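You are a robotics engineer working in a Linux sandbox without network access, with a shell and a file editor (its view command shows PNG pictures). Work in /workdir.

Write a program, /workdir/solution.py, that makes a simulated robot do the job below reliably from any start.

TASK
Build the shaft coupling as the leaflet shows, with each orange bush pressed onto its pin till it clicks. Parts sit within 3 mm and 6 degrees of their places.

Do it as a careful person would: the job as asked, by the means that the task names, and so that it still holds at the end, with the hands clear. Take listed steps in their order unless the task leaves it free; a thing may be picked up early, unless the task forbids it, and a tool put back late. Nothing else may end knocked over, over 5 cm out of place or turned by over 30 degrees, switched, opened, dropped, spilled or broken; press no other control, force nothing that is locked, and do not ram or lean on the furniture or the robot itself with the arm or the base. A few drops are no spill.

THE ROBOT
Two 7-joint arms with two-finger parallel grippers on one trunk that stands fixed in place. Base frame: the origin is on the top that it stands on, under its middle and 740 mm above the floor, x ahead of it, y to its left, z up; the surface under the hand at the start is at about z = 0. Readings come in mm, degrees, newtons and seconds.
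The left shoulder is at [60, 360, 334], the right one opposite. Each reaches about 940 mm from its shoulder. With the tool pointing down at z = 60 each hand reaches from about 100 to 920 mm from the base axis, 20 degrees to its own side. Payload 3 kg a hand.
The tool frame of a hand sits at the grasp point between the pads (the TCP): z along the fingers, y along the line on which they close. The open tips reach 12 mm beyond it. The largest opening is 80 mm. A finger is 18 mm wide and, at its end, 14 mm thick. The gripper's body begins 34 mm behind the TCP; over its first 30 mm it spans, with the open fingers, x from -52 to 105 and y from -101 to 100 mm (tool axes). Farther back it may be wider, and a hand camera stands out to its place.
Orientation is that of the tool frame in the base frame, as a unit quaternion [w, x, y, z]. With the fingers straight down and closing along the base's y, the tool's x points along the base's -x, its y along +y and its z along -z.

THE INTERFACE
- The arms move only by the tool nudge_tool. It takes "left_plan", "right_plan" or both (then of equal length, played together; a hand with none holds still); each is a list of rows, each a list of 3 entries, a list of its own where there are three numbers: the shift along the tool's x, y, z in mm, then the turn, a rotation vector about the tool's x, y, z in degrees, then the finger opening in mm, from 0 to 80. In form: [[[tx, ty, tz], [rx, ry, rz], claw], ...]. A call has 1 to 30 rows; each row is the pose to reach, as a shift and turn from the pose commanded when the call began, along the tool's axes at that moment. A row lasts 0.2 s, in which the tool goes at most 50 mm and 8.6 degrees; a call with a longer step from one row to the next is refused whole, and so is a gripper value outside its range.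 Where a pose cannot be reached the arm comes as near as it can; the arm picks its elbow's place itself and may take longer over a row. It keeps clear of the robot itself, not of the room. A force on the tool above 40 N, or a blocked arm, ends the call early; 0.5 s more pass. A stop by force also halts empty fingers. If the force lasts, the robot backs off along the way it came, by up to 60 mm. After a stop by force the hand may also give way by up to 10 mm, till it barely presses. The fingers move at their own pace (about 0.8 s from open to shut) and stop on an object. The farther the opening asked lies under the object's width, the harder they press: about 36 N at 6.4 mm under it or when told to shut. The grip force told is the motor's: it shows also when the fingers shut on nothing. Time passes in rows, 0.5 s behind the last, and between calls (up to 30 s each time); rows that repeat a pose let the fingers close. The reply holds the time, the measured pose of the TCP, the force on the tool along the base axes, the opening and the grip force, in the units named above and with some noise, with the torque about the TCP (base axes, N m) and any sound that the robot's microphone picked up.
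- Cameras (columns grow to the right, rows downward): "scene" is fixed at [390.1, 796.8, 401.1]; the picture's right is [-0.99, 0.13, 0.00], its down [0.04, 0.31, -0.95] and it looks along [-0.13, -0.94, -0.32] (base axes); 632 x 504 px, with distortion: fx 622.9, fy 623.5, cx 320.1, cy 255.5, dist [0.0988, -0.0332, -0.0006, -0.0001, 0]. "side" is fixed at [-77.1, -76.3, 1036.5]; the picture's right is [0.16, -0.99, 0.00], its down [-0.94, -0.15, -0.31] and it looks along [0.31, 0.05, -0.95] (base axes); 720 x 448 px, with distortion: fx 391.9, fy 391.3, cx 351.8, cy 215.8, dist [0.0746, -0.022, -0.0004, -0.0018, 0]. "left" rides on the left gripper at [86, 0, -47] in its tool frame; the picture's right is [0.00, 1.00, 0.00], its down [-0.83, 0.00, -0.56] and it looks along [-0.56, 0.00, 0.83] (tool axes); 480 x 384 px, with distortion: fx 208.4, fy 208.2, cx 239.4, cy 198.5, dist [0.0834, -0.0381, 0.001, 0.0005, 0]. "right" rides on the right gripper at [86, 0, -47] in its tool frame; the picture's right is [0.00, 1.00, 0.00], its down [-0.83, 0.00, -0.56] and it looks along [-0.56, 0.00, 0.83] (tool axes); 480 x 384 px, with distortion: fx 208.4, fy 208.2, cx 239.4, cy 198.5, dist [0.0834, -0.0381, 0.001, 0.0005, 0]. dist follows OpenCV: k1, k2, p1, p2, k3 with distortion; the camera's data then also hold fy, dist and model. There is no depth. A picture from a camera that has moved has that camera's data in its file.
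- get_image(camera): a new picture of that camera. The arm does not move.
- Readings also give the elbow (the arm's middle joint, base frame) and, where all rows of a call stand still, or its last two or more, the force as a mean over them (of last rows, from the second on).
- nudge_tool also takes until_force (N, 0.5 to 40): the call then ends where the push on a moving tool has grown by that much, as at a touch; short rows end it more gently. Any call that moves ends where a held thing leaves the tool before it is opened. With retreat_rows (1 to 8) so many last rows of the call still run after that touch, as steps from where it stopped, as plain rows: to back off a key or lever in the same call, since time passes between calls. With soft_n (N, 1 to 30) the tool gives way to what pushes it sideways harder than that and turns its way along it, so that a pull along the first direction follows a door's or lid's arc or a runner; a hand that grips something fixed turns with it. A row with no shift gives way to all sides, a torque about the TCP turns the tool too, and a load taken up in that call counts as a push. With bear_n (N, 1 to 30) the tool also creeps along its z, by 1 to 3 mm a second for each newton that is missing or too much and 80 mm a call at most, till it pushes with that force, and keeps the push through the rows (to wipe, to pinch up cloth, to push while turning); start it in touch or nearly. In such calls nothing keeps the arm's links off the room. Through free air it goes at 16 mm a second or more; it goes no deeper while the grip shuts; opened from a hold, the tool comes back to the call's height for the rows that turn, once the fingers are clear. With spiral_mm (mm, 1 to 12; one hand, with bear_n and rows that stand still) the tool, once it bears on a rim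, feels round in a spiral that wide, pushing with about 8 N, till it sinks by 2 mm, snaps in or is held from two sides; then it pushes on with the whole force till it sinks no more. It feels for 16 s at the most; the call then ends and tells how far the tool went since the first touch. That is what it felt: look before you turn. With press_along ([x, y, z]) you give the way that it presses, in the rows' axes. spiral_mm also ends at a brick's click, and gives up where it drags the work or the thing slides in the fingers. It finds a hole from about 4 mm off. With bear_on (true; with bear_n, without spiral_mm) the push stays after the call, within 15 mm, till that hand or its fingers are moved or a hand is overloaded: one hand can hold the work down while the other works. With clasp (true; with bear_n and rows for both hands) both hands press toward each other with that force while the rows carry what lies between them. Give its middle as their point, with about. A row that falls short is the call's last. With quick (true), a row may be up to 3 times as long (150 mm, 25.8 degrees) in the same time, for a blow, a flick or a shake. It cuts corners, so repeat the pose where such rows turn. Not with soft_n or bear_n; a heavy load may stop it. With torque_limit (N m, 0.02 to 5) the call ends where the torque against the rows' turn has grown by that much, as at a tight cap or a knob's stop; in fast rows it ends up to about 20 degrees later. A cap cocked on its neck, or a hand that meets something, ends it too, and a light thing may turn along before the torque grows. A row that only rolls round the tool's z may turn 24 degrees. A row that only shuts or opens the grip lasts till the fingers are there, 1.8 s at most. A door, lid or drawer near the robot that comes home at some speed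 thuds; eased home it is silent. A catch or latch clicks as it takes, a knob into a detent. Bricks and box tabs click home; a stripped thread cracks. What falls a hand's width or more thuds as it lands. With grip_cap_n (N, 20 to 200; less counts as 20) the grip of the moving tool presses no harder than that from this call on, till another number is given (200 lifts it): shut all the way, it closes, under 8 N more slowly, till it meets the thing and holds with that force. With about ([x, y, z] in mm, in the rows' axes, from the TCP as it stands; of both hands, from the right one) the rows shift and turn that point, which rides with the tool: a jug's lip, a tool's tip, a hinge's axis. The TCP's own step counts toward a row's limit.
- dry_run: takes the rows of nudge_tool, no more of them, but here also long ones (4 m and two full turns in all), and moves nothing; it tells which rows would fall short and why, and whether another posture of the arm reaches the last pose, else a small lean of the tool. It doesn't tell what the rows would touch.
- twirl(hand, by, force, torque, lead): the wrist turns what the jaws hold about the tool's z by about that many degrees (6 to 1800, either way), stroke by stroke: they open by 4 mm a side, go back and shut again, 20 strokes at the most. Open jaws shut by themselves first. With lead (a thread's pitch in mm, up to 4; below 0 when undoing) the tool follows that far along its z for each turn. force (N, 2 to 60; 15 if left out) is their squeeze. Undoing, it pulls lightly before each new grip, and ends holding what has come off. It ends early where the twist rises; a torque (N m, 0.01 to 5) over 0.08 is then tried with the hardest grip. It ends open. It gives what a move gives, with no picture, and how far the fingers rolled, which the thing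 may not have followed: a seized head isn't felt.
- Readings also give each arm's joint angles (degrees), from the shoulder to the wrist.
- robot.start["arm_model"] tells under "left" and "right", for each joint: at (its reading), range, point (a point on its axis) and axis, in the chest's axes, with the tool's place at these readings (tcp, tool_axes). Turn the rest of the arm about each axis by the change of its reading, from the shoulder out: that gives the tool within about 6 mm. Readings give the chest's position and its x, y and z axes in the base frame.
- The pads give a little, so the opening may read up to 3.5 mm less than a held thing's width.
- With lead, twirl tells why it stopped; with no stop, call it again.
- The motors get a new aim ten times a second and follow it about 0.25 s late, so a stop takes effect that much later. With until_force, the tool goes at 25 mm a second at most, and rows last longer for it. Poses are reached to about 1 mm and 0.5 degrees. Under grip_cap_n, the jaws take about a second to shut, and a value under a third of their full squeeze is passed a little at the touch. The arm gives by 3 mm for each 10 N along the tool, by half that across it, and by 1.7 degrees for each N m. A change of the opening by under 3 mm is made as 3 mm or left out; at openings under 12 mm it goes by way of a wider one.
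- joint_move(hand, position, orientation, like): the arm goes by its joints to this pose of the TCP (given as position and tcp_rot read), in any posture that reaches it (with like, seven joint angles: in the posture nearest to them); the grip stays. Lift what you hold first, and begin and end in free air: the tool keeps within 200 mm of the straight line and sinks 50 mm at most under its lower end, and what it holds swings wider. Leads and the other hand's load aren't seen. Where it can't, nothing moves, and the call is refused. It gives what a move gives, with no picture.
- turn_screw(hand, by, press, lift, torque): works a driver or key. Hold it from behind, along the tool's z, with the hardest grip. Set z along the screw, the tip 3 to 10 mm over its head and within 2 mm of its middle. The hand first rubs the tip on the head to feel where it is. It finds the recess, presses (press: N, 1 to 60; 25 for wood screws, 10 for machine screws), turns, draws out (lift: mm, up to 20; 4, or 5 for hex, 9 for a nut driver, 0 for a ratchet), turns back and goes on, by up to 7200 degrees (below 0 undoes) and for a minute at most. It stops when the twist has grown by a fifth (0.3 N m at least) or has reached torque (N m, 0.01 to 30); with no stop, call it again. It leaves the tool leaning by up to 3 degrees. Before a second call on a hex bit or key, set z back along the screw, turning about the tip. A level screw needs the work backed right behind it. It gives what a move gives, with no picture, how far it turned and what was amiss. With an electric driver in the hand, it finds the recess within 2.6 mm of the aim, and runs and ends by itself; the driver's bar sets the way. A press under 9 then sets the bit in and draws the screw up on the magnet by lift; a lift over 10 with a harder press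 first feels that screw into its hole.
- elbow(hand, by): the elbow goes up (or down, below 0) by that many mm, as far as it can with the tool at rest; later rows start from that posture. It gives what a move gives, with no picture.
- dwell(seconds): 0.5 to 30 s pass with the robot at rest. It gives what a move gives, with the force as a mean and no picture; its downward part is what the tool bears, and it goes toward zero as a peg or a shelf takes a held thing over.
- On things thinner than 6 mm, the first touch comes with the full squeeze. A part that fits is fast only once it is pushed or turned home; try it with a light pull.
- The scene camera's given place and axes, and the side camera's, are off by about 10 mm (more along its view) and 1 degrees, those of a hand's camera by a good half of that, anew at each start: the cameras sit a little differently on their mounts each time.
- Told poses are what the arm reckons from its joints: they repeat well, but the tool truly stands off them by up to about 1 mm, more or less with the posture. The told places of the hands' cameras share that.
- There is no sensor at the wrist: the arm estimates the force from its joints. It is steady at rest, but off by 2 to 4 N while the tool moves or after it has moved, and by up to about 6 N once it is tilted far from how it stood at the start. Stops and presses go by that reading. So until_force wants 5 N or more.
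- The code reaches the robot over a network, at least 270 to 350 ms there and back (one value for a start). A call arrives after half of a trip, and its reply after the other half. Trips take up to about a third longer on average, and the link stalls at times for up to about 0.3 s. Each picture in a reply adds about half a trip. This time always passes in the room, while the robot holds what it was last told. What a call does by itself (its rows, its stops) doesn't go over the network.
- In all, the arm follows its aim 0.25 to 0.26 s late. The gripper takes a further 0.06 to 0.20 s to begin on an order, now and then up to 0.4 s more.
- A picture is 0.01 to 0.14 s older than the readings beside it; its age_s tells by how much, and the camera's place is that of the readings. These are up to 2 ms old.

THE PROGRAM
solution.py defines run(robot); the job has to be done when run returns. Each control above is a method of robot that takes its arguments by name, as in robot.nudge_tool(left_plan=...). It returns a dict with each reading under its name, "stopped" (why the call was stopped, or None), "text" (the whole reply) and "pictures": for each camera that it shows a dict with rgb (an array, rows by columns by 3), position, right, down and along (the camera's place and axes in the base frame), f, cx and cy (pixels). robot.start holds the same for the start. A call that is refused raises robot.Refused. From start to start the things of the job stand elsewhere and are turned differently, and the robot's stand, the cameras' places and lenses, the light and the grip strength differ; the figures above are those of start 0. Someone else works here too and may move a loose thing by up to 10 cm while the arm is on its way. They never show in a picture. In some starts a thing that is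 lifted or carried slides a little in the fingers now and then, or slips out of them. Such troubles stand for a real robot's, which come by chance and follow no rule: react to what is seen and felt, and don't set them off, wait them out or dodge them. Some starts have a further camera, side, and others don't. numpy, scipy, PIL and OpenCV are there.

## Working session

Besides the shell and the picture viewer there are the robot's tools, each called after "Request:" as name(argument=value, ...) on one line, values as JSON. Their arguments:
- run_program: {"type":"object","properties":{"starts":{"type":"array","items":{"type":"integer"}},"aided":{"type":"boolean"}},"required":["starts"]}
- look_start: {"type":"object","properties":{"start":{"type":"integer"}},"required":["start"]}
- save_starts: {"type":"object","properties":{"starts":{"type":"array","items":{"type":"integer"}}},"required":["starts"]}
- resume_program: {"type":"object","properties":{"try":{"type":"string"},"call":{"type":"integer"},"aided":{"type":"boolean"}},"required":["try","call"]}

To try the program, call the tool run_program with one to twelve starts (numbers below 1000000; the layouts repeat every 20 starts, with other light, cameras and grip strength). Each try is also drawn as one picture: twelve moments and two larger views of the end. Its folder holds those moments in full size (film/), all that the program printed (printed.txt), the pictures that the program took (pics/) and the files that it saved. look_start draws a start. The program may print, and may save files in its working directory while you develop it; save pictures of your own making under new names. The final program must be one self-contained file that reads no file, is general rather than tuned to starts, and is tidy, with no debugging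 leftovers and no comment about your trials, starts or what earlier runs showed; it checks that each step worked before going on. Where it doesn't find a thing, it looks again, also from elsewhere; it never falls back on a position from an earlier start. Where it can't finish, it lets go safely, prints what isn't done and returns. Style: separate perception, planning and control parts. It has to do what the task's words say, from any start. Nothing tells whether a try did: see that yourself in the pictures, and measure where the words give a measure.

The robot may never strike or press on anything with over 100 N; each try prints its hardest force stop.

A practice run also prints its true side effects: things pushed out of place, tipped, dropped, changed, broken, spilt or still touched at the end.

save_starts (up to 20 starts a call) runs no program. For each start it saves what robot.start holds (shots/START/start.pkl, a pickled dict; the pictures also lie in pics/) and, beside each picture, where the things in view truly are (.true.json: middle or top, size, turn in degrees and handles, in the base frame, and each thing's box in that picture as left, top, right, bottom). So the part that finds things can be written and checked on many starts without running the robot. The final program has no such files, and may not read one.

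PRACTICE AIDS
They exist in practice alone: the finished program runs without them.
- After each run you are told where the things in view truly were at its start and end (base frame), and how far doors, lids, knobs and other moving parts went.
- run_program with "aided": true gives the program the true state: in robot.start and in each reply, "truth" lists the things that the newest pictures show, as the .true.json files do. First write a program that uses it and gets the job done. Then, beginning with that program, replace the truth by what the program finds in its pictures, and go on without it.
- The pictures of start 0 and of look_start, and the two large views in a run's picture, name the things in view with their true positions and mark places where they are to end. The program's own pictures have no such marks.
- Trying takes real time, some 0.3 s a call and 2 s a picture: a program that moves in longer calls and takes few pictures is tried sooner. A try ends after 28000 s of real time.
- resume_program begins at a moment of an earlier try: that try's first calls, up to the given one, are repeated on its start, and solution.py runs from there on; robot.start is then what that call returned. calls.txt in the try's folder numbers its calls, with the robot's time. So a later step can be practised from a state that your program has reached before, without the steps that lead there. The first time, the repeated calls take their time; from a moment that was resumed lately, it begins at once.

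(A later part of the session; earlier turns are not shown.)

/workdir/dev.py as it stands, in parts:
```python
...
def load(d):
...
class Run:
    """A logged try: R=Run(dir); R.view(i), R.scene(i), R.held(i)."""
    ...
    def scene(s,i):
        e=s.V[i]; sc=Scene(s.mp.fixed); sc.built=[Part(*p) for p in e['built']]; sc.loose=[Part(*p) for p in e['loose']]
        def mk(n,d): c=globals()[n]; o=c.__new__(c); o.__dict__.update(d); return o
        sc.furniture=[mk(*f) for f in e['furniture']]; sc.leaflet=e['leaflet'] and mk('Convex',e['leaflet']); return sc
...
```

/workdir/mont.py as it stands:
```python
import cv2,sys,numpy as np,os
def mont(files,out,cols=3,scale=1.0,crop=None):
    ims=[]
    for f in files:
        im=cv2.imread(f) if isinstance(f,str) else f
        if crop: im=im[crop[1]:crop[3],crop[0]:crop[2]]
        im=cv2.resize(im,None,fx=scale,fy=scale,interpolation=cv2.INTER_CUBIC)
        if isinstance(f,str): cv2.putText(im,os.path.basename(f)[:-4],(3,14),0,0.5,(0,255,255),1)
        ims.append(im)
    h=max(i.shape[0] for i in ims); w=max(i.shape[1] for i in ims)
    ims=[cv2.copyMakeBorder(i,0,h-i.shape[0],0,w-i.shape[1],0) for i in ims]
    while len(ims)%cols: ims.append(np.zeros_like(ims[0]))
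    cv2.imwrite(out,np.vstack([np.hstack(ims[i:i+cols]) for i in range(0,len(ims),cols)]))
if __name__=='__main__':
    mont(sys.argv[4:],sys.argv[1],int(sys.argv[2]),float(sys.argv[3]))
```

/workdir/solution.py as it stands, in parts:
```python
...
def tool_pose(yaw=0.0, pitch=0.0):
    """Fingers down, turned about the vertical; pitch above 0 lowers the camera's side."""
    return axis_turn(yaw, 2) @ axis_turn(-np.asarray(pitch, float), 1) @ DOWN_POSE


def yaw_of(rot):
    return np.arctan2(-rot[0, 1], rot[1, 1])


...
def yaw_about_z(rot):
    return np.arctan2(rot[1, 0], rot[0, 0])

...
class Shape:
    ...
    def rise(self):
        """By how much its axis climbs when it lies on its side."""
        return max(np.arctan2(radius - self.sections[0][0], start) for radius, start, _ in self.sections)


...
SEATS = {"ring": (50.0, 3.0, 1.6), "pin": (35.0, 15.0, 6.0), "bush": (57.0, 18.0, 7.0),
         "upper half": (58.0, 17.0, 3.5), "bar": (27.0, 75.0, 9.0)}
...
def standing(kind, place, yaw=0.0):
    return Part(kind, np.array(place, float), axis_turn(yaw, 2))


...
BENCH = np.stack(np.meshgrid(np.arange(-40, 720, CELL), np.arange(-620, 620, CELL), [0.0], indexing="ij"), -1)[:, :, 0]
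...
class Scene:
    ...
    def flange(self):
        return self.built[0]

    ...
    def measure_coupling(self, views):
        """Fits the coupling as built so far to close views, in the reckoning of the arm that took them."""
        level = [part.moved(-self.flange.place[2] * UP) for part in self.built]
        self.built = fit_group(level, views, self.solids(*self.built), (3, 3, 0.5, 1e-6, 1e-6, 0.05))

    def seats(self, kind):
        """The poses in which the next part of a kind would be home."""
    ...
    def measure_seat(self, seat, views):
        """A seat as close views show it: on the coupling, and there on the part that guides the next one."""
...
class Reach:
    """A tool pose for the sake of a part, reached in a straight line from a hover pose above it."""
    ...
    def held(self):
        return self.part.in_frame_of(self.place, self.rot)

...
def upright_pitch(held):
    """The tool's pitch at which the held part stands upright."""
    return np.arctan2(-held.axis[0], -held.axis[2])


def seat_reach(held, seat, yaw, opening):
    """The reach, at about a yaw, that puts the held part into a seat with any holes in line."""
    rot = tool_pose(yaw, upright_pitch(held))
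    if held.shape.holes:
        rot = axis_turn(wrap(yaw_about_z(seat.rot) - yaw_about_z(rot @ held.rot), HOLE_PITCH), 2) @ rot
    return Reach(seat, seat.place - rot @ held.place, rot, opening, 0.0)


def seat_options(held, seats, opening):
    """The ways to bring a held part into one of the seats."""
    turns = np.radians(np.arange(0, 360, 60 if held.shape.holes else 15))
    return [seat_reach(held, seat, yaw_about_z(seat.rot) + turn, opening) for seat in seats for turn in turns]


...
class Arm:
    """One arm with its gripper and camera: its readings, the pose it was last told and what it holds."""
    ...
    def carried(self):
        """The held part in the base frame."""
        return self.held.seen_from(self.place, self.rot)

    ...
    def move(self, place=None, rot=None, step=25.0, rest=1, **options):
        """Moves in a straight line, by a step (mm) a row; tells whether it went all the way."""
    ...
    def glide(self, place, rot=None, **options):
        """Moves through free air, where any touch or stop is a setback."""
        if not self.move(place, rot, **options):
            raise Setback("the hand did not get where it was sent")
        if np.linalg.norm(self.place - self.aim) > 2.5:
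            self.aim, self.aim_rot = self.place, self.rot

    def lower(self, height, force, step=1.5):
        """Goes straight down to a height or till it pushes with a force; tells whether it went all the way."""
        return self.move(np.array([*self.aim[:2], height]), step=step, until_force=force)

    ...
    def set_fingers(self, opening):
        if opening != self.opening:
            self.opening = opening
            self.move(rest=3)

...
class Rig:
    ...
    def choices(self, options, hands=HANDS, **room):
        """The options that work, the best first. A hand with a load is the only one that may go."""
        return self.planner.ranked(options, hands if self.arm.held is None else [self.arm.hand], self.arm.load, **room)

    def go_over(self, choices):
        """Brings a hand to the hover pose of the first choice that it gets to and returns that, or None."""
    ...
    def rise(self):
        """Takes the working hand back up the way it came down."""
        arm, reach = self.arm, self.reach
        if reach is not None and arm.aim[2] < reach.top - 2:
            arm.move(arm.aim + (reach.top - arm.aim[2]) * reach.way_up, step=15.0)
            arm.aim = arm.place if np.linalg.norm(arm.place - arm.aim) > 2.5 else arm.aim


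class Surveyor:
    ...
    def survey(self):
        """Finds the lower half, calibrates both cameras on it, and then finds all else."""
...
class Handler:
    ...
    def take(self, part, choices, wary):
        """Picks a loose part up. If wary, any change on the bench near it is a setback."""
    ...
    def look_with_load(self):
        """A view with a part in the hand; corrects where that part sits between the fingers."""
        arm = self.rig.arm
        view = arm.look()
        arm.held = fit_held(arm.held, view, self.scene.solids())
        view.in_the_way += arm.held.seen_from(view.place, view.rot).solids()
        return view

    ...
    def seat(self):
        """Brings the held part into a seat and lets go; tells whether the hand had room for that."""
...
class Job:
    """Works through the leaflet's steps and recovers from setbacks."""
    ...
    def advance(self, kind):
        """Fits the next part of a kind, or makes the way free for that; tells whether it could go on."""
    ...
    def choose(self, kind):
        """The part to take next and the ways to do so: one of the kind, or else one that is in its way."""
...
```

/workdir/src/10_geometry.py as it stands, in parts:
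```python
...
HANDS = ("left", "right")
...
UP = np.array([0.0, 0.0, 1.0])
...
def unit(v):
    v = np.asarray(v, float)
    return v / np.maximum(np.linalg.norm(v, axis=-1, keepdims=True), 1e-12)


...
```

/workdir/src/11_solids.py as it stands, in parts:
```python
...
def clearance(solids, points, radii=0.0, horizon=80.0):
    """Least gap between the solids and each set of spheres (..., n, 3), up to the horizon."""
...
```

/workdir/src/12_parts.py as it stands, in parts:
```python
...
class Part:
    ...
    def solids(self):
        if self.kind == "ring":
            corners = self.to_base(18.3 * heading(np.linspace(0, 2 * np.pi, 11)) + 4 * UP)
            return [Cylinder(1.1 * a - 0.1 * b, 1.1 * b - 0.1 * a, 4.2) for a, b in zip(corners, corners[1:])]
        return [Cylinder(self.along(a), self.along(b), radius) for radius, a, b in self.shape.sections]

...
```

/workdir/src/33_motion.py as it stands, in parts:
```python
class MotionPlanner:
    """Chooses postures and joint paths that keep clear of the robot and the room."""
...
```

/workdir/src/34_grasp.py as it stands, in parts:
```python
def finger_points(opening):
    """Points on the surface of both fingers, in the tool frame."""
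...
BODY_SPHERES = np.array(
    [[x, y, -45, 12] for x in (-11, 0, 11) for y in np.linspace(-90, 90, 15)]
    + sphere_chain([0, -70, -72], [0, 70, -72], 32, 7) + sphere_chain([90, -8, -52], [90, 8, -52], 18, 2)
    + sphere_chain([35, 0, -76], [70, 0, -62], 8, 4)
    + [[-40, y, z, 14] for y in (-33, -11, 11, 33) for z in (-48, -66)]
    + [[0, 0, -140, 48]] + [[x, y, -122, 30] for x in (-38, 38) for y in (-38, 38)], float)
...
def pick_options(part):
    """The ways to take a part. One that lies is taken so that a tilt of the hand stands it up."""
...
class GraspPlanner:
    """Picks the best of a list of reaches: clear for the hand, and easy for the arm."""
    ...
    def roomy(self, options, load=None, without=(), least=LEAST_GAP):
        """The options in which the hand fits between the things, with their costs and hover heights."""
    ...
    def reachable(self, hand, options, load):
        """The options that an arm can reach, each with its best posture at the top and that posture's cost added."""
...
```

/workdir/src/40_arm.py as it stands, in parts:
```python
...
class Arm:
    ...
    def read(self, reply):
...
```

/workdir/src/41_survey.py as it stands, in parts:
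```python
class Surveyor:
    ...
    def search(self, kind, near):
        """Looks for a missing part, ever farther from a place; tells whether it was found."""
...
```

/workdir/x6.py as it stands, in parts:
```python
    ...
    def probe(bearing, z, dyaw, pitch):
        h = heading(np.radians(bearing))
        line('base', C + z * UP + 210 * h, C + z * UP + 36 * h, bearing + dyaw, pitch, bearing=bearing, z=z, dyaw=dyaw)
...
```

```bash
cd /workdir && cat > t16.py <<'E'
exec(open('dev.py').read())
import re
P=pickle.load(open('runs/015_start21/probe.pkl','rb')); mp=MotionPlanner(pickle.load(open('shots/1/start.pkl','rb')))
C=np.array([60,-360,0.])
for p in P:
    F=finger_points(p['opening'])
    m=re.search(r'\(row (\d+): ([^;]*); short by ([\d.]+) mm and ([\d.]+)',p['text'])
    head='%s %s o%d b%3d z%3d dy%4d p%3d'%(p['hand'][0],p['tag'],p['opening'],p['bearing'],p['z'],p['dyaw'],p['pitch'])
    if not m: print(head,p['text']); continue
    k=int(m[1])-1; pos=p['ps'][k]+float(m[3])*unit(p['ps'][0]-p['ps'][1])
    c=pos+BODY_SPHERES[:,:3]@p['R'].T; r=np.hypot(*(c-C)[:,:2].T)-BODY_SPHERES[:,3]; j=r.argmin()
    f=np.hypot(*(pos+F@p['R'].T-C)[:,:2].T).min()
    print(head,'d %.0f z %.0f'%(np.hypot(*(pos-C)[:2]),pos[2]),m[2][-5:] if k else 'ROW1','fing %.0f body %.0f at z %.0f'%(f,r[j],c[j,2]),BODY_SPHERES[j,:2].round().astype(int))
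E
python t16.py
```

```text
l base o33 b 50 z 20 dy   0 p-80 d 93 z 20  body fing 81 body 111 at z 118 [90 -8]
l base o33 b 50 z 70 dy   0 p-80 d 118 z 70  body fing 106 body 136 at z 168 [90  8]
l base o33 b 50 z110 dy   0 p-80 d 117 z 110  body fing 105 body 135 at z 208 [90 -8]
l base o33 b 50 z150 dy   0 p-80 d 116 z 150  body fing 104 body 134 at z 248 [90 -8]
l base o33 b 15 z 14 dy   0 p-38 d 148 z 14  body fing 135 body 91 at z 110 [90  8]
l base o33 b 15 z 14 dy -25 p-38 d 149 z 14  body fing 125 body 93 at z 110 [90 -8]
l base o33 b 15 z 14 dy  25 p-38 d 149 z 14  body fing 125 body 93 at z 110 [90  8]
l base o33 b 15 z 14 dy -45 p-38 d 218 z 14 ROW1 fing 187 body 168 at z 110 [90 -8]
l base o33 b 15 z 14 dy  45 p-38 d 140 z 14  body fing 109 body 91 at z 110 [90  8]
l base o33 b 15 z 14 dy  60 p-38 d 164 z 14  body fing 130 body 102 at z 56 [11 90]
l base o33 b 15 z 21 dy   0 p-50 d 127 z 21  body fing 113 body 91 at z 123 [90  8]
l base o33 b 15 z 21 dy -25 p-50 d 129 z 21  body fing 105 body 91 at z 123 [90 -8]
l base o33 b 15 z 21 dy  25 p-50 d 130 z 21  body fing 106 body 92 at z 123 [90  8]
l base o33 b 15 z 21 dy -45 p-50 d 247 z 21 ROW1 fing 215 body 207 at z 58 [ 11 -90]
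l base o33 b 15 z 21 dy  45 p-50 d 127 z 21  body fing 95 body 91 at z 123 [90  8]
l base o33 b 15 z 21 dy  60 p-50 d 157 z 21  body fing 123 body 103 at z 58 [11 90]
l base o33 b 15 z 27 dy   0 p-56 d 115 z 27  body fing 101 body 90 at z 131 [90 -8]
l base o33 b 15 z 27 dy -25 p-56 d 219 z 27 ROW1 fing 194 body 191 at z 131 [90 -8]
l base o33 b 15 z 27 dy  25 p-56 d 122 z 27  body fing 98 body 94 at z 131 [90  8]
l base o33 b 15 z 27 dy -45 p-56 d 255 z 27 ROW1 fing 223 body 218 at z 61 [ 11 -90]
l base o33 b 15 z 27 dy  45 p-56 d 131 z 27  body fing 99 body 102 at z 131 [90  8]
l base o33 b 15 z 27 dy  60 p-56 d 152 z 27  body fing 118 body 103 at z 61 [11 90]
l base o33 b 65 z 14 dy   0 p-38 d 150 z 14  body fing 137 body 93 at z 110 [90 -8]
l base o33 b 65 z 14 dy -25 p-38 d 151 z 14  body fing 127 body 95 at z 110 [90 -8]
l base o33 b 65 z 14 dy  25 p-38 d 151 z 14  body fing 127 body 95 at z 110 [90  8]
l base o33 b 65 z 14 dy -45 p-38 d 142 z 14  body fing 111 body 93 at z 110 [90 -8]
l base o33 b 65 z 14 dy  45 p-38 d 223 z 14 ROW1 fing 192 body 173 at z 110 [90  8]
l base o33 b 65 z 14 dy  60 p-38 d 252 z 14 ROW1 fing 218 body 182 at z 56 [11 90]
l base o33 b 65 z 21 dy   0 p-50 d 129 z 21  body fing 115 body 93 at z 123 [90  8]
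l base o33 b 65 z 21 dy -25 p-50 d 131 z 21  body fing 107 body 93 at z 123 [90 -8]
l base o33 b 65 z 21 dy  25 p-50 d 132 z 21  body fing 108 body 94 at z 123 [90  8]
l base o33 b 65 z 21 dy -45 p-50 d 130 z 21  body fing 98 body 94 at z 123 [90 -8]
l base o33 b 65 z 21 dy  45 p-50 d 252 z 21 ROW1 fing 220 body 212 at z 58 [11 90]
l base o33 b 65 z 21 dy  60 p-50 d 279 z 21 ROW1 fing 245 body 213 at z 58 [11 90]
l base o33 b 65 z 27 dy   0 p-56 d 118 z 27  body fing 104 body 93 at z 131 [90  8]
l base o33 b 65 z 27 dy -25 p-56 d 123 z 27  body fing 99 body 95 at z 131 [90 -8]
l base o33 b 65 z 27 dy  25 p-56 d 214 z 27 ROW1 fing 189 body 186 at z 131 [90  8]
l base o33 b 65 z 27 dy -45 p-56 d 131 z 27  body fing 99 body 102 at z 131 [90 -8]
l base o33 b 65 z 27 dy  45 p-56 d 262 z 27 ROW1 fing 230 body 224 at z 61 [11 90]
l base o33 b 65 z 27 dy  60 p-56 d 288 z 27 ROW1 fing 254 body 225 at z 61 [11 90]
l base o80 b 50 z 20 dy   0 p-80 d 83 z 20  body fing 80 body 101 at z 118 [90  8]
l base o80 b 15 z 14 dy -25 p-38 d 149 z 14  body fing 121 body 93 at z 110 [90 -8]
l base o80 b 15 z 14 dy  25 p-38 d 149 z 14  body fing 121 body 93 at z 110 [90  8]
l base o80 b 15 z 14 dy -45 p-38 d 218 z 14 ROW1 fing 172 body 168 at z 110 [90 -8]
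l base o80 b 15 z 14 dy  45 p-38 d 140 z 14  body fing 96 body 91 at z 110 [90  8]
l base o80 b 15 z 21 dy -25 p-50 d 129 z 21  body fing 102 body 91 at z 123 [90 -8]
l base o80 b 15 z 21 dy  25 p-50 d 130 z 21  body fing 103 body 92 at z 123 [90  8]
l base o80 b 15 z 21 dy -45 p-50 d 247 z 21 ROW1 fing 200 body 207 at z 58 [ 11 -90]
l base o80 b 15 z 21 dy  45 p-50 d 137 z 21  body fing 92 body 101 at z 123 [90  8]
l base o80 b 15 z 27 dy -25 p-56 d 219 z 27 ROW1 fing 188 body 191 at z 131 [90 -8]
l base o80 b 15 z 27 dy  25 p-56 d 124 z 27  body fing 97 body 96 at z 131 [90  8]
l base o80 b 15 z 27 dy -45 p-56 d 255 z 27 ROW1 fing 208 body 218 at z 61 [ 11 -90]
l base o80 b 15 z 27 dy  45 p-56 d 143 z 27  body fing 98 body 114 at z 131 [90  8]
l base o80 b 65 z 14 dy -25 p-38 d 151 z 14  body fing 123 body 95 at z 110 [90 -8]
l base o80 b 65 z 14 dy  25 p-38 d 151 z 14  body fing 123 body 95 at z 110 [90  8]
l base o80 b 65 z 14 dy -45 p-38 d 142 z 14  body fing 98 body 93 at z 110 [90 -8]
l base o80 b 65 z 14 dy  45 p-38 d 223 z 14 ROW1 fing 177 body 173 at z 110 [90  8]
l base o80 b 65 z 21 dy -25 p-50 d 131 z 21  body fing 104 body 93 at z 123 [90 -8]
l base o80 b 65 z 21 dy  25 p-50 d 132 z 21  body fing 105 body 94 at z 123 [90  8]
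l base o80 b 65 z 21 dy -45 p-50 d 136 z 21  body fing 91 body 100 at z 123 [90 -8]
l base o80 b 65 z 21 dy  45 p-50 d 252 z 21 ROW1 fing 205 body 212 at z 58 [11 90]
l base o80 b 65 z 27 dy -25 p-56 d 125 z 27  body fing 98 body 97 at z 131 [90 -8]
l base o80 b 65 z 27 dy  25 p-56 d 214 z 27 ROW1 fing 183 body 186 at z 131 [90  8]
l base o80 b 65 z 27 dy -45 p-56 d 144 z 27  body fing 99 body 115 at z 131 [90 -8]
l base o80 b 65 z 27 dy  45 p-56 d 262 z 27 ROW1 fing 215 body 224 at z 61 [11 90]
l top o80 b 50 z170 dy   0 p  0 d 170 z 143 r arm fing 163 body 62 at z 195 [90 -8]
l top o80 b 50 z185 dy   0 p  0 d 185 z 103  body fing 178 body 77 at z 155 [90 -8]
l top o80 b 50 z200 dy   0 p  0 d 200 z 101  body fing 193 body 92 at z 153 [90 -8]
l base o80 b-40 z 14 dy   0 p-38 d 375 z 14 ROW1 fing 363 body 318 at z 110 [90 -8]
l base o80 b-40 z 14 dy   0 p  0 d 307 z 14 ROW1 fing 298 body 199 at z 66 [90 -8]
l base o80 b 90 z 14 dy   0 p-38 d 220 z 14 ROW1 fing 209 body 163 at z 110 [90 -8]
l base o80 b 90 z 14 dy   0 p  0 d 303 z 14 ROW1 fing 294 body 195 at z 66 [90 -8]
l base o80 b110 z 14 dy   0 p-38 d 311 z 14 ROW1 fing 299 body 254 at z 110 [90 -8]
l base o80 b110 z 14 dy   0 p  0 d 384 z 14 ROW1 fing 375 body 276 at z 66 [90 -8]
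l base o33 b 15 z 14 dy 180 p 24 d 132 z 14  body fing 120 body 102 at z 74 [-40 -11]
l base o33 b 15 z 14 dy 160 p 24 d 135 z 14  body fing 115 body 97 at z 74 [-40  33]
l base o33 b 15 z 14 dy 200 p 24 d 136 z 14  body fing 116 body 98 at z 74 [-40 -33]
l base o33 b 15 z 21 dy 180 p 30 d 125 z 21  body fing 112 body 101 at z 83 [-40  11]
l base o33 b 15 z 21 dy 160 p 30 d 129 z 21  body fing 108 body 97 at z 83 [-40  33]
l base o33 b 15 z 21 dy 200 p 30 d 130 z 21  body fing 109 body 98 at z 83 [-40 -33]
l base o33 b 65 z 14 dy 180 p 24 d 134 z 14  body fing 122 body 103 at z 74 [-40 -11]
l base o33 b 65 z 14 dy 160 p 24 d 138 z 14  body fing 118 body 100 at z 74 [-40  33]
l base o33 b 65 z 14 dy 200 p 24 d 138 z 14  body fing 118 body 100 at z 74 [-40 -33]
l base o33 b 65 z 21 dy 180 p 30 d 127 z 21  body fing 114 body 103 at z 83 [-40 -11]
l base o33 b 65 z 21 dy 160 p 30 d 132 z 21  body fing 111 body 100 at z 83 [-40  33]
l base o33 b 65 z 21 dy 200 p 30 d 132 z 21  body fing 111 body 100 at z 83 [-40 -33]
r base o33 b 15 z 20 dy   0 p-80 d 90 z 20  body fing 78 body 108 at z 118 [90 -8]
r base o33 b 15 z 70 dy   0 p-80 d 117 z 70  body fing 105 body 135 at z 168 [90 -8]
r base o33 b 15 z110 dy   0 p-80 d 117 z 110  body fing 105 body 135 at z 208 [90 -8]
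r base o33 b 15 z150 dy   0 p-80 d 115 z 150  body fing 103 body 133 at z 248 [90 -8]
r base o33 b 15 z 14 dy   0 p-38 d 149 z 14  body fing 136 body 92 at z 110 [90  8]
r base o33 b 15 z 14 dy -25 p-38 d 149 z 14  body fing 125 body 93 at z 110 [90 -8]
r base o33 b 15 z 14 dy  25 p-38 d 149 z 14  body fing 125 body 93 at z 110 [90  8]
r base o33 b 15 z 14 dy -45 p-38 d 142 z 14  body fing 111 body 93 at z 110 [90 -8]
r base o33 b 15 z 14 dy  45 p-38 d 139 z 14  body fing 108 body 90 at z 110 [90  8]
r base o33 b 15 z 14 dy  60 p-38 d 165 z 14  body fing 131 body 102 at z 56 [11 90]
r base o33 b 15 z 21 dy   0 p-50 d 128 z 21  body fing 114 body 92 at z 123 [90  8]
r base o33 b 15 z 21 dy -25 p-50 d 131 z 21  body fing 107 body 93 at z 123 [90 -8]
r base o33 b 15 z 21 dy  25 p-50 d 131 z 21  body fing 107 body 93 at z 123 [90  8]
r base o33 b 15 z 21 dy -45 p-50 d 129 z 21  body fing 97 body 93 at z 123 [90 -8]
r base o33 b 15 z 21 dy  45 p-50 d 128 z 21  body fing 96 body 92 at z 123 [90  8]
r base o33 b 15 z 21 dy  60 p-50 d 156 z 21  body fing 122 body 103 at z 58 [11 90]
r base o33 b 15 z 27 dy   0 p-56 d 116 z 27  body fing 102 body 91 at z 131 [90 -8]
r base o33 b 15 z 27 dy -25 p-56 d 120 z 27  body fing 96 body 92 at z 131 [90 -8]
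r base o33 b 15 z 27 dy  25 p-56 d 122 z 27  body fing 98 body 94 at z 131 [90  8]
r base o33 b 15 z 27 dy -45 p-56 d 128 z 27  body fing 96 body 99 at z 131 [90 -8]
r base o33 b 15 z 27 dy  45 p-56 d 130 z 27  body fing 98 body 101 at z 131 [90  8]
r base o33 b 15 z 27 dy  60 p-56 d 152 z 27  body fing 118 body 103 at z 61 [11 90]
r base o33 b 65 z 14 dy   0 p-38 d 150 z 14  body fing 137 body 93 at z 110 [90 -8]
r base o33 b 65 z 14 dy -25 p-38 d 150 z 14  body fing 126 body 94 at z 110 [90 -8]
r base o33 b 65 z 14 dy  25 p-38 d 151 z 14  body fing 127 body 95 at z 110 [90  8]
r base o33 b 65 z 14 dy -45 p-38 d 142 z 14  body fing 111 body 93 at z 110 [90 -8]
r base o33 b 65 z 14 dy  45 p-38 d 143 z 14  body fing 112 body 94 at z 110 [90  8]
r base o33 b 65 z 14 dy  60 p-38 d 161 z 14  body fing 127 body 99 at z 56 [11 90]
r base o33 b 65 z 21 dy   0 p-50 d 129 z 21  body fing 115 body 93 at z 123 [90  8]
r base o33 b 65 z 21 dy -25 p-50 d 131 z 21  body fing 107 body 93 at z 123 [90 -8]
r base o33 b 65 z 21 dy  25 p-50 d 131 z 21  body fing 107 body 93 at z 123 [90  8]
r base o33 b 65 z 21 dy -45 p-50 d 130 z 21  body fing 98 body 94 at z 123 [90 -8]
r base o33 b 65 z 21 dy  45 p-50 d 130 z 21  body fing 98 body 94 at z 123 [90  8]
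r base o33 b 65 z 21 dy  60 p-50 d 210 z 21  body fing 176 body 149 at z 58 [11 90]
r base o33 b 65 z 27 dy   0 p-56 d 118 z 27  body fing 104 body 93 at z 131 [90  8]
r base o33 b 65 z 27 dy -25 p-56 d 122 z 27  body fing 98 body 94 at z 131 [90 -8]
r base o33 b 65 z 27 dy  25 p-56 d 121 z 27  body fing 97 body 93 at z 131 [90  8]
r base o33 b 65 z 27 dy -45 p-56 d 131 z 27  body fing 99 body 102 at z 131 [90 -8]
r base o33 b 65 z 27 dy  45 p-56 d 130 z 27  body fing 98 body 101 at z 131 [90  8]
r base o33 b 65 z 27 dy  60 p-56 d 218 z 27 ROW1 fing 184 body 159 at z 61 [11 90]
r base o80 b 15 z 20 dy   0 p-80 d 80 z 20  body fing 78 body 98 at z 118 [90 -8]
r base o80 b 15 z 14 dy -25 p-38 d 149 z 14  body fing 121 body 93 at z 110 [90 -8]
r base o80 b 15 z 14 dy  25 p-38 d 149 z 14  body fing 121 body 93 at z 110 [90  8]
r base o80 b 15 z 14 dy -45 p-38 d 142 z 14  body fing 98 body 93 at z 110 [90 -8]
r base o80 b 15 z 14 dy  45 p-38 d 139 z 14  body fing 95 body 90 at z 110 [90  8]
r base o80 b 15 z 21 dy -25 p-50 d 131 z 21  body fing 104 body 93 at z 123 [90 -8]
r base o80 b 15 z 21 dy  25 p-50 d 131 z 21  body fing 104 body 93 at z 123 [90  8]
r base o80 b 15 z 21 dy -45 p-50 d 132 z 21  body fing 88 body 96 at z 123 [90 -8]
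r base o80 b 15 z 21 dy  45 p-50 d 137 z 21  body fing 92 body 101 at z 123 [90  8]
r base o80 b 15 z 27 dy -25 p-56 d 120 z 27  body fing 94 body 92 at z 131 [90 -8]
r base o80 b 15 z 27 dy  25 p-56 d 124 z 27  body fing 97 body 96 at z 131 [90  8]
r base o80 b 15 z 27 dy -45 p-56 d 140 z 27  body fing 95 body 111 at z 131 [90 -8]
r base o80 b 15 z 27 dy  45 p-56 d 143 z 27  body fing 98 body 114 at z 131 [90  8]
r base o80 b 65 z 14 dy -25 p-38 d 150 z 14  body fing 122 body 94 at z 110 [90 -8]
r base o80 b 65 z 14 dy  25 p-38 d 151 z 14  body fing 123 body 95 at z 110 [90  8]
r base o80 b 65 z 14 dy -45 p-38 d 142 z 14  body fing 98 body 93 at z 110 [90 -8]
r base o80 b 65 z 14 dy  45 p-38 d 143 z 14  body fing 99 body 94 at z 110 [90  8]
r base o80 b 65 z 21 dy -25 p-50 d 131 z 21  body fing 104 body 93 at z 123 [90 -8]
r base o80 b 65 z 21 dy  25 p-50 d 131 z 21  body fing 104 body 93 at z 123 [90  8]
r base o80 b 65 z 21 dy -45 p-50 d 136 z 21  body fing 91 body 100 at z 123 [90 -8]
r base o80 b 65 z 21 dy  45 p-50 d 134 z 21  body fing 90 body 98 at z 123 [90  8]
r base o80 b 65 z 27 dy -25 p-56 d 124 z 27  body fing 97 body 96 at z 131 [90 -8]
r base o80 b 65 z 27 dy  25 p-56 d 122 z 27  body fing 96 body 94 at z 131 [90  8]
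r base o80 b 65 z 27 dy -45 p-56 d 143 z 27  body fing 98 body 114 at z 131 [90 -8]
r base o80 b 65 z 27 dy  45 p-56 d 141 z 27  body fing 96 body 112 at z 131 [90  8]
r top o80 b 15 z170 dy   0 p  0 d 170 z 242 ROW1 fing 163 body 62 at z 294 [90  8]
r top o80 b 15 z185 dy   0 p  0 d 185 z 251 ROW1 fing 178 body 77 at z 303 [90 -8]
r top o80 b 15 z200 dy   0 p  0 d 200 z 224 ROW1 fing 193 body 92 at z 276 [90  8]
r base o80 b-40 z 14 dy   0 p-38 d 142 z 14  body fing 134 body 85 at z 110 [90 -8]
r base o80 b-40 z 14 dy   0 p  0 d 396 z 14 ROW1 fing 387 body 288 at z 66 [90  8]
r base o80 b 90 z 14 dy   0 p-38 d 148 z 14  body fing 139 body 91 at z 110 [90 -8]
r base o80 b 90 z 14 dy   0 p  0 d 358 z 14 ROW1 fing 349 body 250 at z 66 [90 -8]
r base o80 b110 z 14 dy   0 p-38 d 272 z 14 ROW1 fing 261 body 215 at z 110 [90 -8]
r base o80 b110 z 14 dy   0 p  0 d 422 z 14 ROW1 fing 412 body 314 at z 66 [90 -8]
r base o33 b 15 z 14 dy 180 p 24 d 170 z 14 lder) fing 158 body 139 at z 74 [-40 -11]
r base o33 b 15 z 14 dy 160 p 24 d 158 z 14 lder) fing 137 body 119 at z 74 [-40  33]
r base o33 b 15 z 14 dy 200 p 24 d 173 z 14  body fing 152 body 134 at z 74 [-40 -33]
r base o33 b 15 z 21 dy 180 p 30 d 150 z 21 lder) fing 137 body 126 at z 83 [-40 -11]
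r base o33 b 15 z 21 dy 160 p 30 d 139 z 21 lder) fing 118 body 107 at z 83 [-40  33]
r base o33 b 15 z 21 dy 200 p 30 d 160 z 21  body fing 139 body 127 at z 83 [-40 -33]
r base o33 b 65 z 14 dy 180 p 24 d 170 z 14 lder) fing 158 body 139 at z 74 [-40 -11]
r base o33 b 65 z 14 dy 160 p 24 d 158 z 14 lder) fing 137 body 119 at z 74 [-40  33]
r base o33 b 65 z 14 dy 200 p 24 d 173 z 14  body fing 152 body 134 at z 74 [-40 -33]
r base o33 b 65 z 21 dy 180 p 30 d 150 z 21 lder) fing 137 body 126 at z 83 [-40 -11]
r base o33 b 65 z 21 dy 160 p 30 d 140 z 21 lder) fing 119 body 108 at z 83 [-40  33]
r base o33 b 65 z 21 dy 200 p 30 d 160 z 21  body fing 139 body 127 at z 83 [-40 -33]
```

```bash
cd /workdir && for f in runs/01[23]_start*/log.txt; do echo == $f; grep -B3 "slipped" $f | grep -v "^--" | sed -e "s/\['head pan[^]]*\]'\]//" | cut -c1-260; done; grep -h "heard" runs/01[23]_start*/log.txt | grep -o "heard[^']*" | sort | uniq -c
```

```text
== runs/012_start21/log.txt
392 go r grip<take t930 [362.5 166.8  89.9] err [ 0.2 -0.4  0.2] F [-0.2, 1.0, -0.7] w 29.6  
   GRIP True held [ 0.6  0.  89.1] [ -0.2   0.  -57.3] bar [362.3 166.5  47.5] off [1.3 0.5 0.5] tilt 0/0
393 go r rise<take t931 [362.5 166.8 215.2] err [ -0.3  -0.2 -64.5] F [-0.1, -0.4, -1.1] w 0.0  ['stopped in row 5 (right hand): the held thing left the tool; the commanded pose is now the measured one']
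!!! SETBACK a bar slipped out of the hand
== runs/013_start23/log.txt
== runs/013_start24/log.txt
331 go r grip<take t738 [401.3 -19.7  37.5] err [-0.2  0.1 -0.2] F [-1.8, -0.3, 0.8] w 7.2  
   GRIP True held [-0.2  0.  37.3] [  0.1  -0.  -57.3] pin [401.2 -19.6  20. ] off [ 0.2  0.4 -0. ] tilt 0/0
332 go r rise<take t740 [401.3 -19.7 155. ] err [ -0.3  -0.5 -53.9] F [-1.6, -1.1, 0.4] w 0.0  ['stopped in row 5 (right hand): the held thing left the tool; the commanded pose is now the measured one']
!!! SETBACK a pin slipped out of the hand
   GRIP True held [-0.6  0.  37.1] [  0.2   0.  -57.3] pin [430.1 314.7  20.1] off [ 0.1 -0.3  0.1] tilt 0/0
407 go r rise<take t898 [430.1 314.9 155. ] err [-0.4 -0.5 -0.4] F [-0.5, -1.1, 0.6] w 7.2  
408 jm r seat t902 [248.2  22.6 155.1] err [173.4 284.4   5.1] F [-1.5, -0.6, 1.5] w 0.0 q [61 49  1 69 -1 61 22] dq 82 ['heard: thud', 'stopped (right hand): the held thing left the tool; the commanded pose is now the measured one']
!!! SETBACK a pin slipped out of the hand
1284 look r look_with_load<put_down view 366
   HELD [-0.4 -0.  17.1] [  0.1   0.  -57.3] bush [380.8 160.3 128.7] off [-1.2 -0.7 -0.3] tilt 0/0
1285 go r put_down t3100 [380.3 160.2  25.1] err [0.6 1.2 4.8] F [-1.5, -1.9, 1.4] w 0.0  ["stopped in row 24 (right hand): the force on the tool changed by as much as was asked; the commanded pose now lies on the row's line, as far along as "]
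!!! SETBACK a bush slipped out of the hand
1599 look r look_with_load<put_down view 451
   HELD [-0.7 -0.  16.8] [ -0.    0.  -57.3] bush [380.1 160.3 128.2] off [-0.9 -1.7  0.2] tilt 0/0
1600 go r put_down t3895 [380.3 160.6  24.8] err [ 0.6  0.7 92.9] F [-1.1, 0.2, -0.2] w 0.0  ['heard: thud', 'stopped in row 4 (right hand): the held thing left the tool; the commanded pose is now the measured one']
!!! SETBACK a bush slipped out of the hand
2232 look r look_with_load<put_down view 620
   HELD [-0.6 -0.  16.3] [  0.    0.  -57.3] bush [380.5 160.1 129. ] off [-1.5 -1.9 -0. ] tilt 0/180
2233 go r put_down t5487 [380.3 160.5  24.3] err [ 0.6  0.1 72.2] F [0.4, 0.2, -0.5] w 0.0  ['heard: thud', 'stopped in row 9 (right hand): the held thing left the tool; the commanded pose is now the measured one']
!!! SETBACK a bush slipped out of the hand
== runs/013_start25/log.txt
== runs/013_start38/log.txt
133 go r grip<take t280 [247.5 100.8  38. ] err [-0.5 -0.4  0. ] F [1.1, 0.0, 1.7] w 7.2  
   GRIP True held [-0.5  0.  37.9] [  0.2  -0.  -57.3] pin [247.3 100.6  20.1] off [ 0.3 -0.4  0.1] tilt 0/0
134 go r rise<take t282 [247.5 100.8 155. ] err [ -0.6  -0.4 -56.4] F [0.9, -0.6, 1.9] w 0.0  ['stopped in row 5 (right hand): the held thing left the tool; the commanded pose is now the measured one']
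!!! SETBACK a pin slipped out of the hand
     10 heard: snap
      3 heard: thud
```

```bash
cd /workdir && cat > t17.py <<'E'
exec(open('dev.py').read())
def plan_view(sc,path='v/a.png',k=1.0,extra=()):
    g=np.stack(np.meshgrid(np.arange(700,-50,-1/k),np.arange(560,-560,-1/k),[0.],indexing='ij'),-1)[:,:,0]
    im=np.full(g.shape,255,np.uint8)
    for z,c in ((4,(200,200,200)),(12,(150,200,150)),(30,(220,150,120)),(55,(80,80,220)),(110,(0,0,0))):
        im[clearance(sc.solids()+list(extra),(g+z*UP)[:,:,None])<0]=c
    return im
if __name__=='__main__':
  ims=[]
  for name,i in (('013_start24',160),('013_start38',-1)):
    R=Run(name); sc=R.scene(i); gp=GraspPlanner(R.mp,sc)
    ims.append(plan_view(sc))
    for p in sc.loose:
        if not p.upright:
            o=pick_options(p); ro=gp.roomy(o,without=[p]); print(name,p.kind,p.middle,p.axis,len(o),len(ro),[len(gp.reachable(h,ro,None)) if ro else 0 for h in HANDS])
  mont(ims,'v/a.png',1,0.8)
E
python t17.py
```

```text
013_start24 pin [388.24   4.09   9.7 ] [-0.44  0.88  0.16] 20 0 [0, 0]
013_start24 pin [408.24 264.12   9.29] [-0.36 -0.92  0.16] 20 0 [0, 0]
013_start38 pin [280.78  89.86   9.59] [ 0.98 -0.06  0.16] 20 0 [0, 0]
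```

View /workdir/v/a.png

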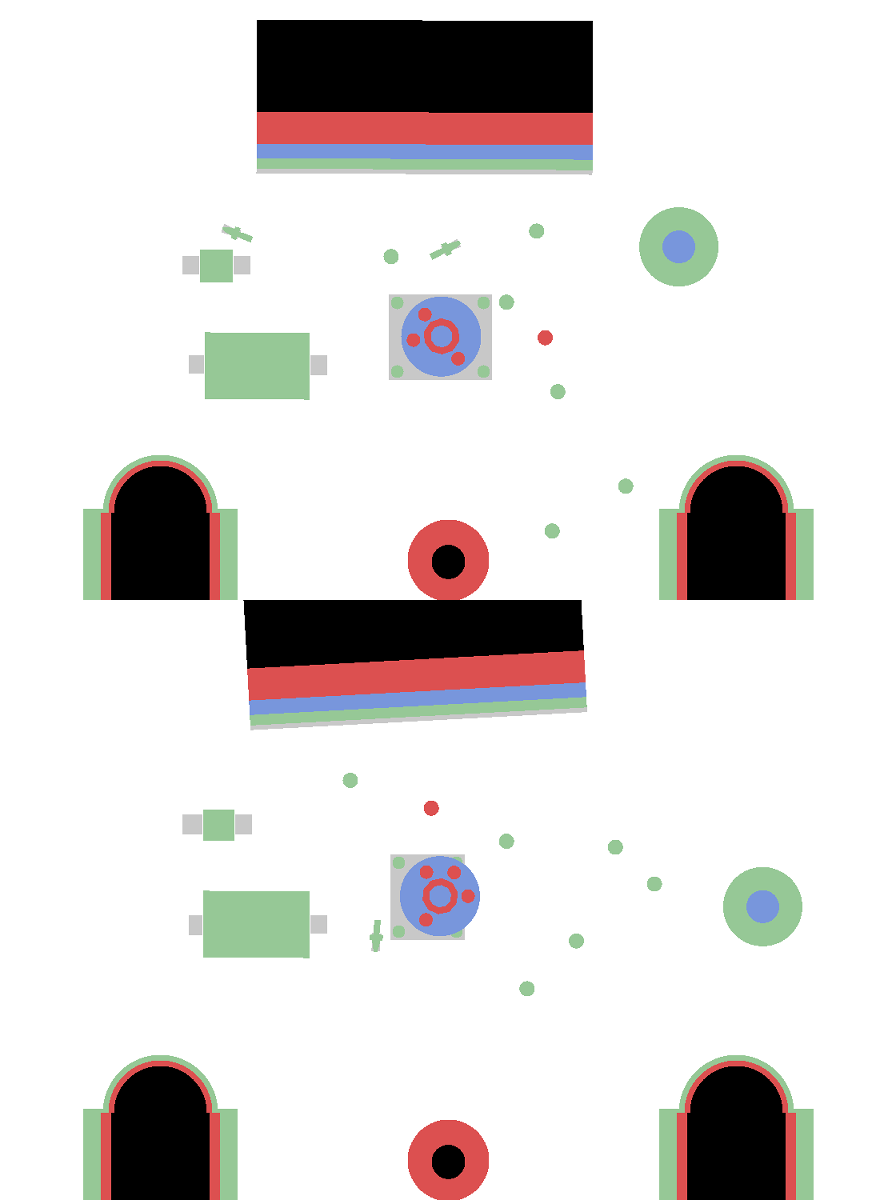

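```bash
cd /workdir && cat > t18.py <<'E'
import sys,re,glob
for f in sorted(sum((glob.glob('runs/'+a+'*/log.txt') for a in sys.argv[1:]),[])):
    print('==',f); cur=''
    for l in open(f):
        m=re.match(r'\d+ go . (push_in|seat|make_click)\S* t\d+ \[([^\]]*)\] err \[([^\]]*)\] F \[([^\]]*)\] w (\S+)(.*)',l)
        if m:
            g=[float(x) for x in m[2].split()]; e=[float(x) for x in m[3].split()]; F=[float(x) for x in m[4].split(',')]
            tag='SP(%.1f,%.1f)'%(e[0],e[1]) if 'since the first touch' in l or 'felt' in l else 'stop' if 'stopped' in l else 'ok'
            cur+=' | %s%s %.1f F%.0f%s'%(m[1][0] if m[1]!='push_in' else '',tag,g[2]+e[2]-home,F[2],' SNAP' if 'snap' in l else '')
        m=re.match(r'\s+HELD.*\] (\w+|upper half) \[',l)
        m2=re.match(r"\s+REACH \('([\w ]+)', '(.).*array\(\[([^\]]*)\]\).*tilt (\d+)",l)
        if m2 and not cur: home=float(m2[3].split(',')[2]); tilt=m2[4]
        if l.startswith(('   DONE','!!!')) and cur: print(l.split()[1],'t'+tilt,cur); cur=''
E
python t18.py 012 013
```

```text
== runs/012_start21/log.txt
ring t0  | ok 1.4 F8
pin t0  | ok 1.1 F0
pin t0  | ok 2.1 F-0
pin t0  | ok 1.8 F-1
pin t0  | ok 1.9 F-1
pin t0  | ok 4.3 F0
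pin t0  | ok 0.5 F-0
bush t0  | ok 0.3 F8 | sok -0.7 F20 SNAP
bush t0  | stop 15.8 F-1 | sok 24.5 F-2 | stop 16.7 F-2 | SP(-0.8,-0.8) 0.7 F2 | sstop -0.4 F-2 SNAP
bush t0  | stop 15.3 F0 | sok 23.4 F-1 | stop 0.0 F3 | sok -1.1 F19 SNAP
bush t0  | stop 2.0 F-0 | sok -0.2 F21 SNAP
bush t0  | stop 16.7 F-0 | sok 25.8 F-3 | stop 1.0 F-1 SNAP
bush t0  | stop 17.2 F1 | sok 24.7 F-4 | stop 17.3 F0 | SP(-0.2,0.8) 1.1 F7 SNAP
upper t0  | sok 57.1 F-4 | sok 57.0 F-4 | stop 1.3 F-4
bar t0  | ok 44.2 F-1 | ok 3.8 F2
== runs/013_start23/log.txt
ring t0  | stop 0.1 F1
pin t0  | ok 10.6 F-0 | stop 0.1 F0
pin t10  | ok 9.7 F1 | stop -0.8 F1
pin t20  | ok 10.0 F0 | stop -0.1 F1
pin t0  | ok 9.6 F1 | stop -0.1 F0
pin t0  | stop 13.2 F1 | SP(1.6,1.1) -2.9 F-0
pin t38  | ok 10.1 F1 | stop 0.2 F3
bush t0  | ok 12.7 F0 | stop 1.1 F1 | sstop -0.3 F-1 SNAP
bush t0  | ok 12.3 F0 | stop 0.7 F0 | sstop 0.9 F1
bush t0  | mok 62.6 F0 | mok 14.4 F2 | mstop 0.1 F3 SNAP | ok 0.1 F0 | stop -11.0 F1 | sstop -13.0 F3 SNAP
bush t30  | ok 13.4 F0 | stop 1.5 F1 | sstop 0.4 F1 SNAP
== runs/013_start24/log.txt
ring t38  | stop 0.9 F-1
pin t0  | stop 13.5 F-0 | SP(1.0,0.1) -2.9 F1
SETBACK t0  | stop 12.0 F0 | SP(0.6,-3.9) -2.5 F1
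pin t0  | ok 9.5 F-1 | stop 0.1 F-1
pin t0  | ok 10.2 F-1 | stop 0.0 F-1
== runs/013_start25/log.txt
ring t10  | stop 0.0 F1
pin t0  | ok 10.2 F-0 | stop -0.1 F0
SETBACK t0  | stop 11.9 F-1 | SP(1.4,-3.2) -2.5 F1
pin t0  | ok 9.8 F2 | stop -0.1 F2
pin t0  | stop 12.1 F1 | SP(-0.9,-1.9) -2.9 F1
pin t10  | ok 10.1 F2 | stop 0.1 F4
pin t0  | ok 9.5 F0 | stop -0.7 F0
== runs/013_start38/log.txt
ring t20  | stop 0.1 F2
pin t0  | stop 13.1 F2 | SP(-0.2,-0.4) -0.7 F3
pin t0  | ok 10.3 F1 | stop 1.0 F1
pin t0  | ok 9.4 F2 | stop -0.4 F4
pin t10  | ok 8.9 F-0 | stop -0.6 F2
pin t0  | ok 9.4 F0 | stop 0.5 F1
```

```bash
cd /workdir && cat > x7.py <<'E'

import pickle, time, traceback
def run(robot):
    np.set_printoptions(precision=1, suppress=True, linewidth=200)
    LOG = open('log.txt', 'w', buffering=1)
    def say(*a): print(*a, file=LOG)
    last = {}
    old = Arm.read
    def read(s, r): last['r'] = r; old(s, r)
    Arm.read = read
    job = Job(robot); rig, scene, H = job.rig, job.scene, job.handler
    F = lambda: np.array(last['r'][rig.arm.hand + '_wrist_force'])
    def trials(kind, stop_at, strategies):
        part, ch = job.choose(kind); H.take(part, ch, False); arm = rig.arm
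        opening, depth = max(arm.width + 7, 16.0), SEATS[kind][1]
        reach = rig.go_over(rig.choices(seat_options(arm.held, scene.seats(kind), opening), least=0.5))
        say(kind, 'tilt', np.degrees(upright_pitch(arm.held)))
        v0 = H.look_with_load()
        offs = [(0, 0), (0.8, 0), (-0.8, 0), (0, 0.8), (0, -0.8), (1.6, 0), (-1.6, 0), (0, 1.6), (0, -1.6), (0, 0)]
        for force, step in strategies:
            for r, t in offs:
                reach = seat_reach(arm.held, scene.measure_seat(reach.part, [v0] if v0 else [H.look_with_load()]), yaw_of(reach.rot), opening); v0 = None
                arm.glide(reach.place + (depth + 5) * UP, reach.rot, step=5.0)
                v = H.look_with_load(); y0 = yaw_about_z(scene.flange.rot); p0 = scene.flange.place.copy()
                reach = seat_reach(arm.held, scene.measure_seat(reach.part, [v]), yaw_of(reach.rot), opening)
                rad = unit((reach.part.place - scene.flange.place) * [1, 1, 0]); tan = np.cross(UP, rad)
                arm.glide(reach.place + (depth + 4) * UP + r * rad + t * tan, reach.rot)
                miss = arm.carried.place - reach.part.place; home = reach.place[2] - scene.flange.place[2]
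                f0 = F(); out = ''
                for k in range(2):
                    ok = arm.lower(home + stop_at, force + 6 * k, step=step)
                    d = arm.place - arm.aim
                    out += ' | %s h %.1f defl r%.1f t%.1f F %s' % ('ok' if ok else 'STOP', arm.place[2] - home, d @ rad, d @ tan, F() - f0)
                    if ok: break
                arm.move(arm.aim + (reach.place[2] + depth + 7 - arm.aim[2]) * UP, step=4.0)
                y1 = yaw_about_z(scene.flange.rot); scene.measure_coupling([H.look_with_load()])
                say(kind, 'F%d s%.1f' % (force, step), 'miss r%4.1f t%4.1f' % (miss @ rad, miss @ tan), out, 'turn %.1f' % np.degrees(yaw_about_z(scene.flange.rot) - y1), 'heldz %.1f' % arm.held.place[2])
        rig.rise(); H.seat()
    try:
        job.surveyor.survey()
        grid = BENCH[130:230:5, 170:450:5].reshape(-1, 1, 3)
        spot = grid[clearance(scene.solids(), grid + 6 * UP, horizon=200.0).argmax(), 0]; say('spot', spot, clearance(scene.solids(), spot[None] + 6 * UP, horizon=200.))
        for pitch in (-40, -46, -52, -58, -64, 20, 26, 32, 38):
            o = [Reach(standing('bush', spot), spot + 50 * UP, tool_pose(y, np.radians(pitch)), 33.0, 0.0) for y in np.radians(np.arange(0, 360, 30))]
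            if rig.go_over(rig.choices(o)) is None: say('no', pitch); continue
            arm = rig.arm; arm.set_fingers(33.0); arm.glide(spot + 62 * UP, step=6, until_force=8.0); arm.lower(5, 6.0, step=1.0)
            p = np.radians(abs(pitch)); say('pitch', pitch, 'z %.1f' % arm.place[2], 'finger %.1f' % (12 * np.cos(p) + 9 * np.sin(p)), 'model %.1f' % (BODY_SPHERES[:, 3] - BODY_SPHERES[:, :3] @ arm.rot[2]).max(), F())
            rig.rise()
        job.advance('ring')
        trials('pin', 3.0, [(9, 1.5), (14, 1.5), (14, 3.0)])
        trials('bush', 6.0, [(7, 0.8), (11, 1.5), (11, 3.0)])
    except Exception: say(traceback.format_exc())
E
cat src/*.py x7.py > solution.py
```

```text
(no output)
```

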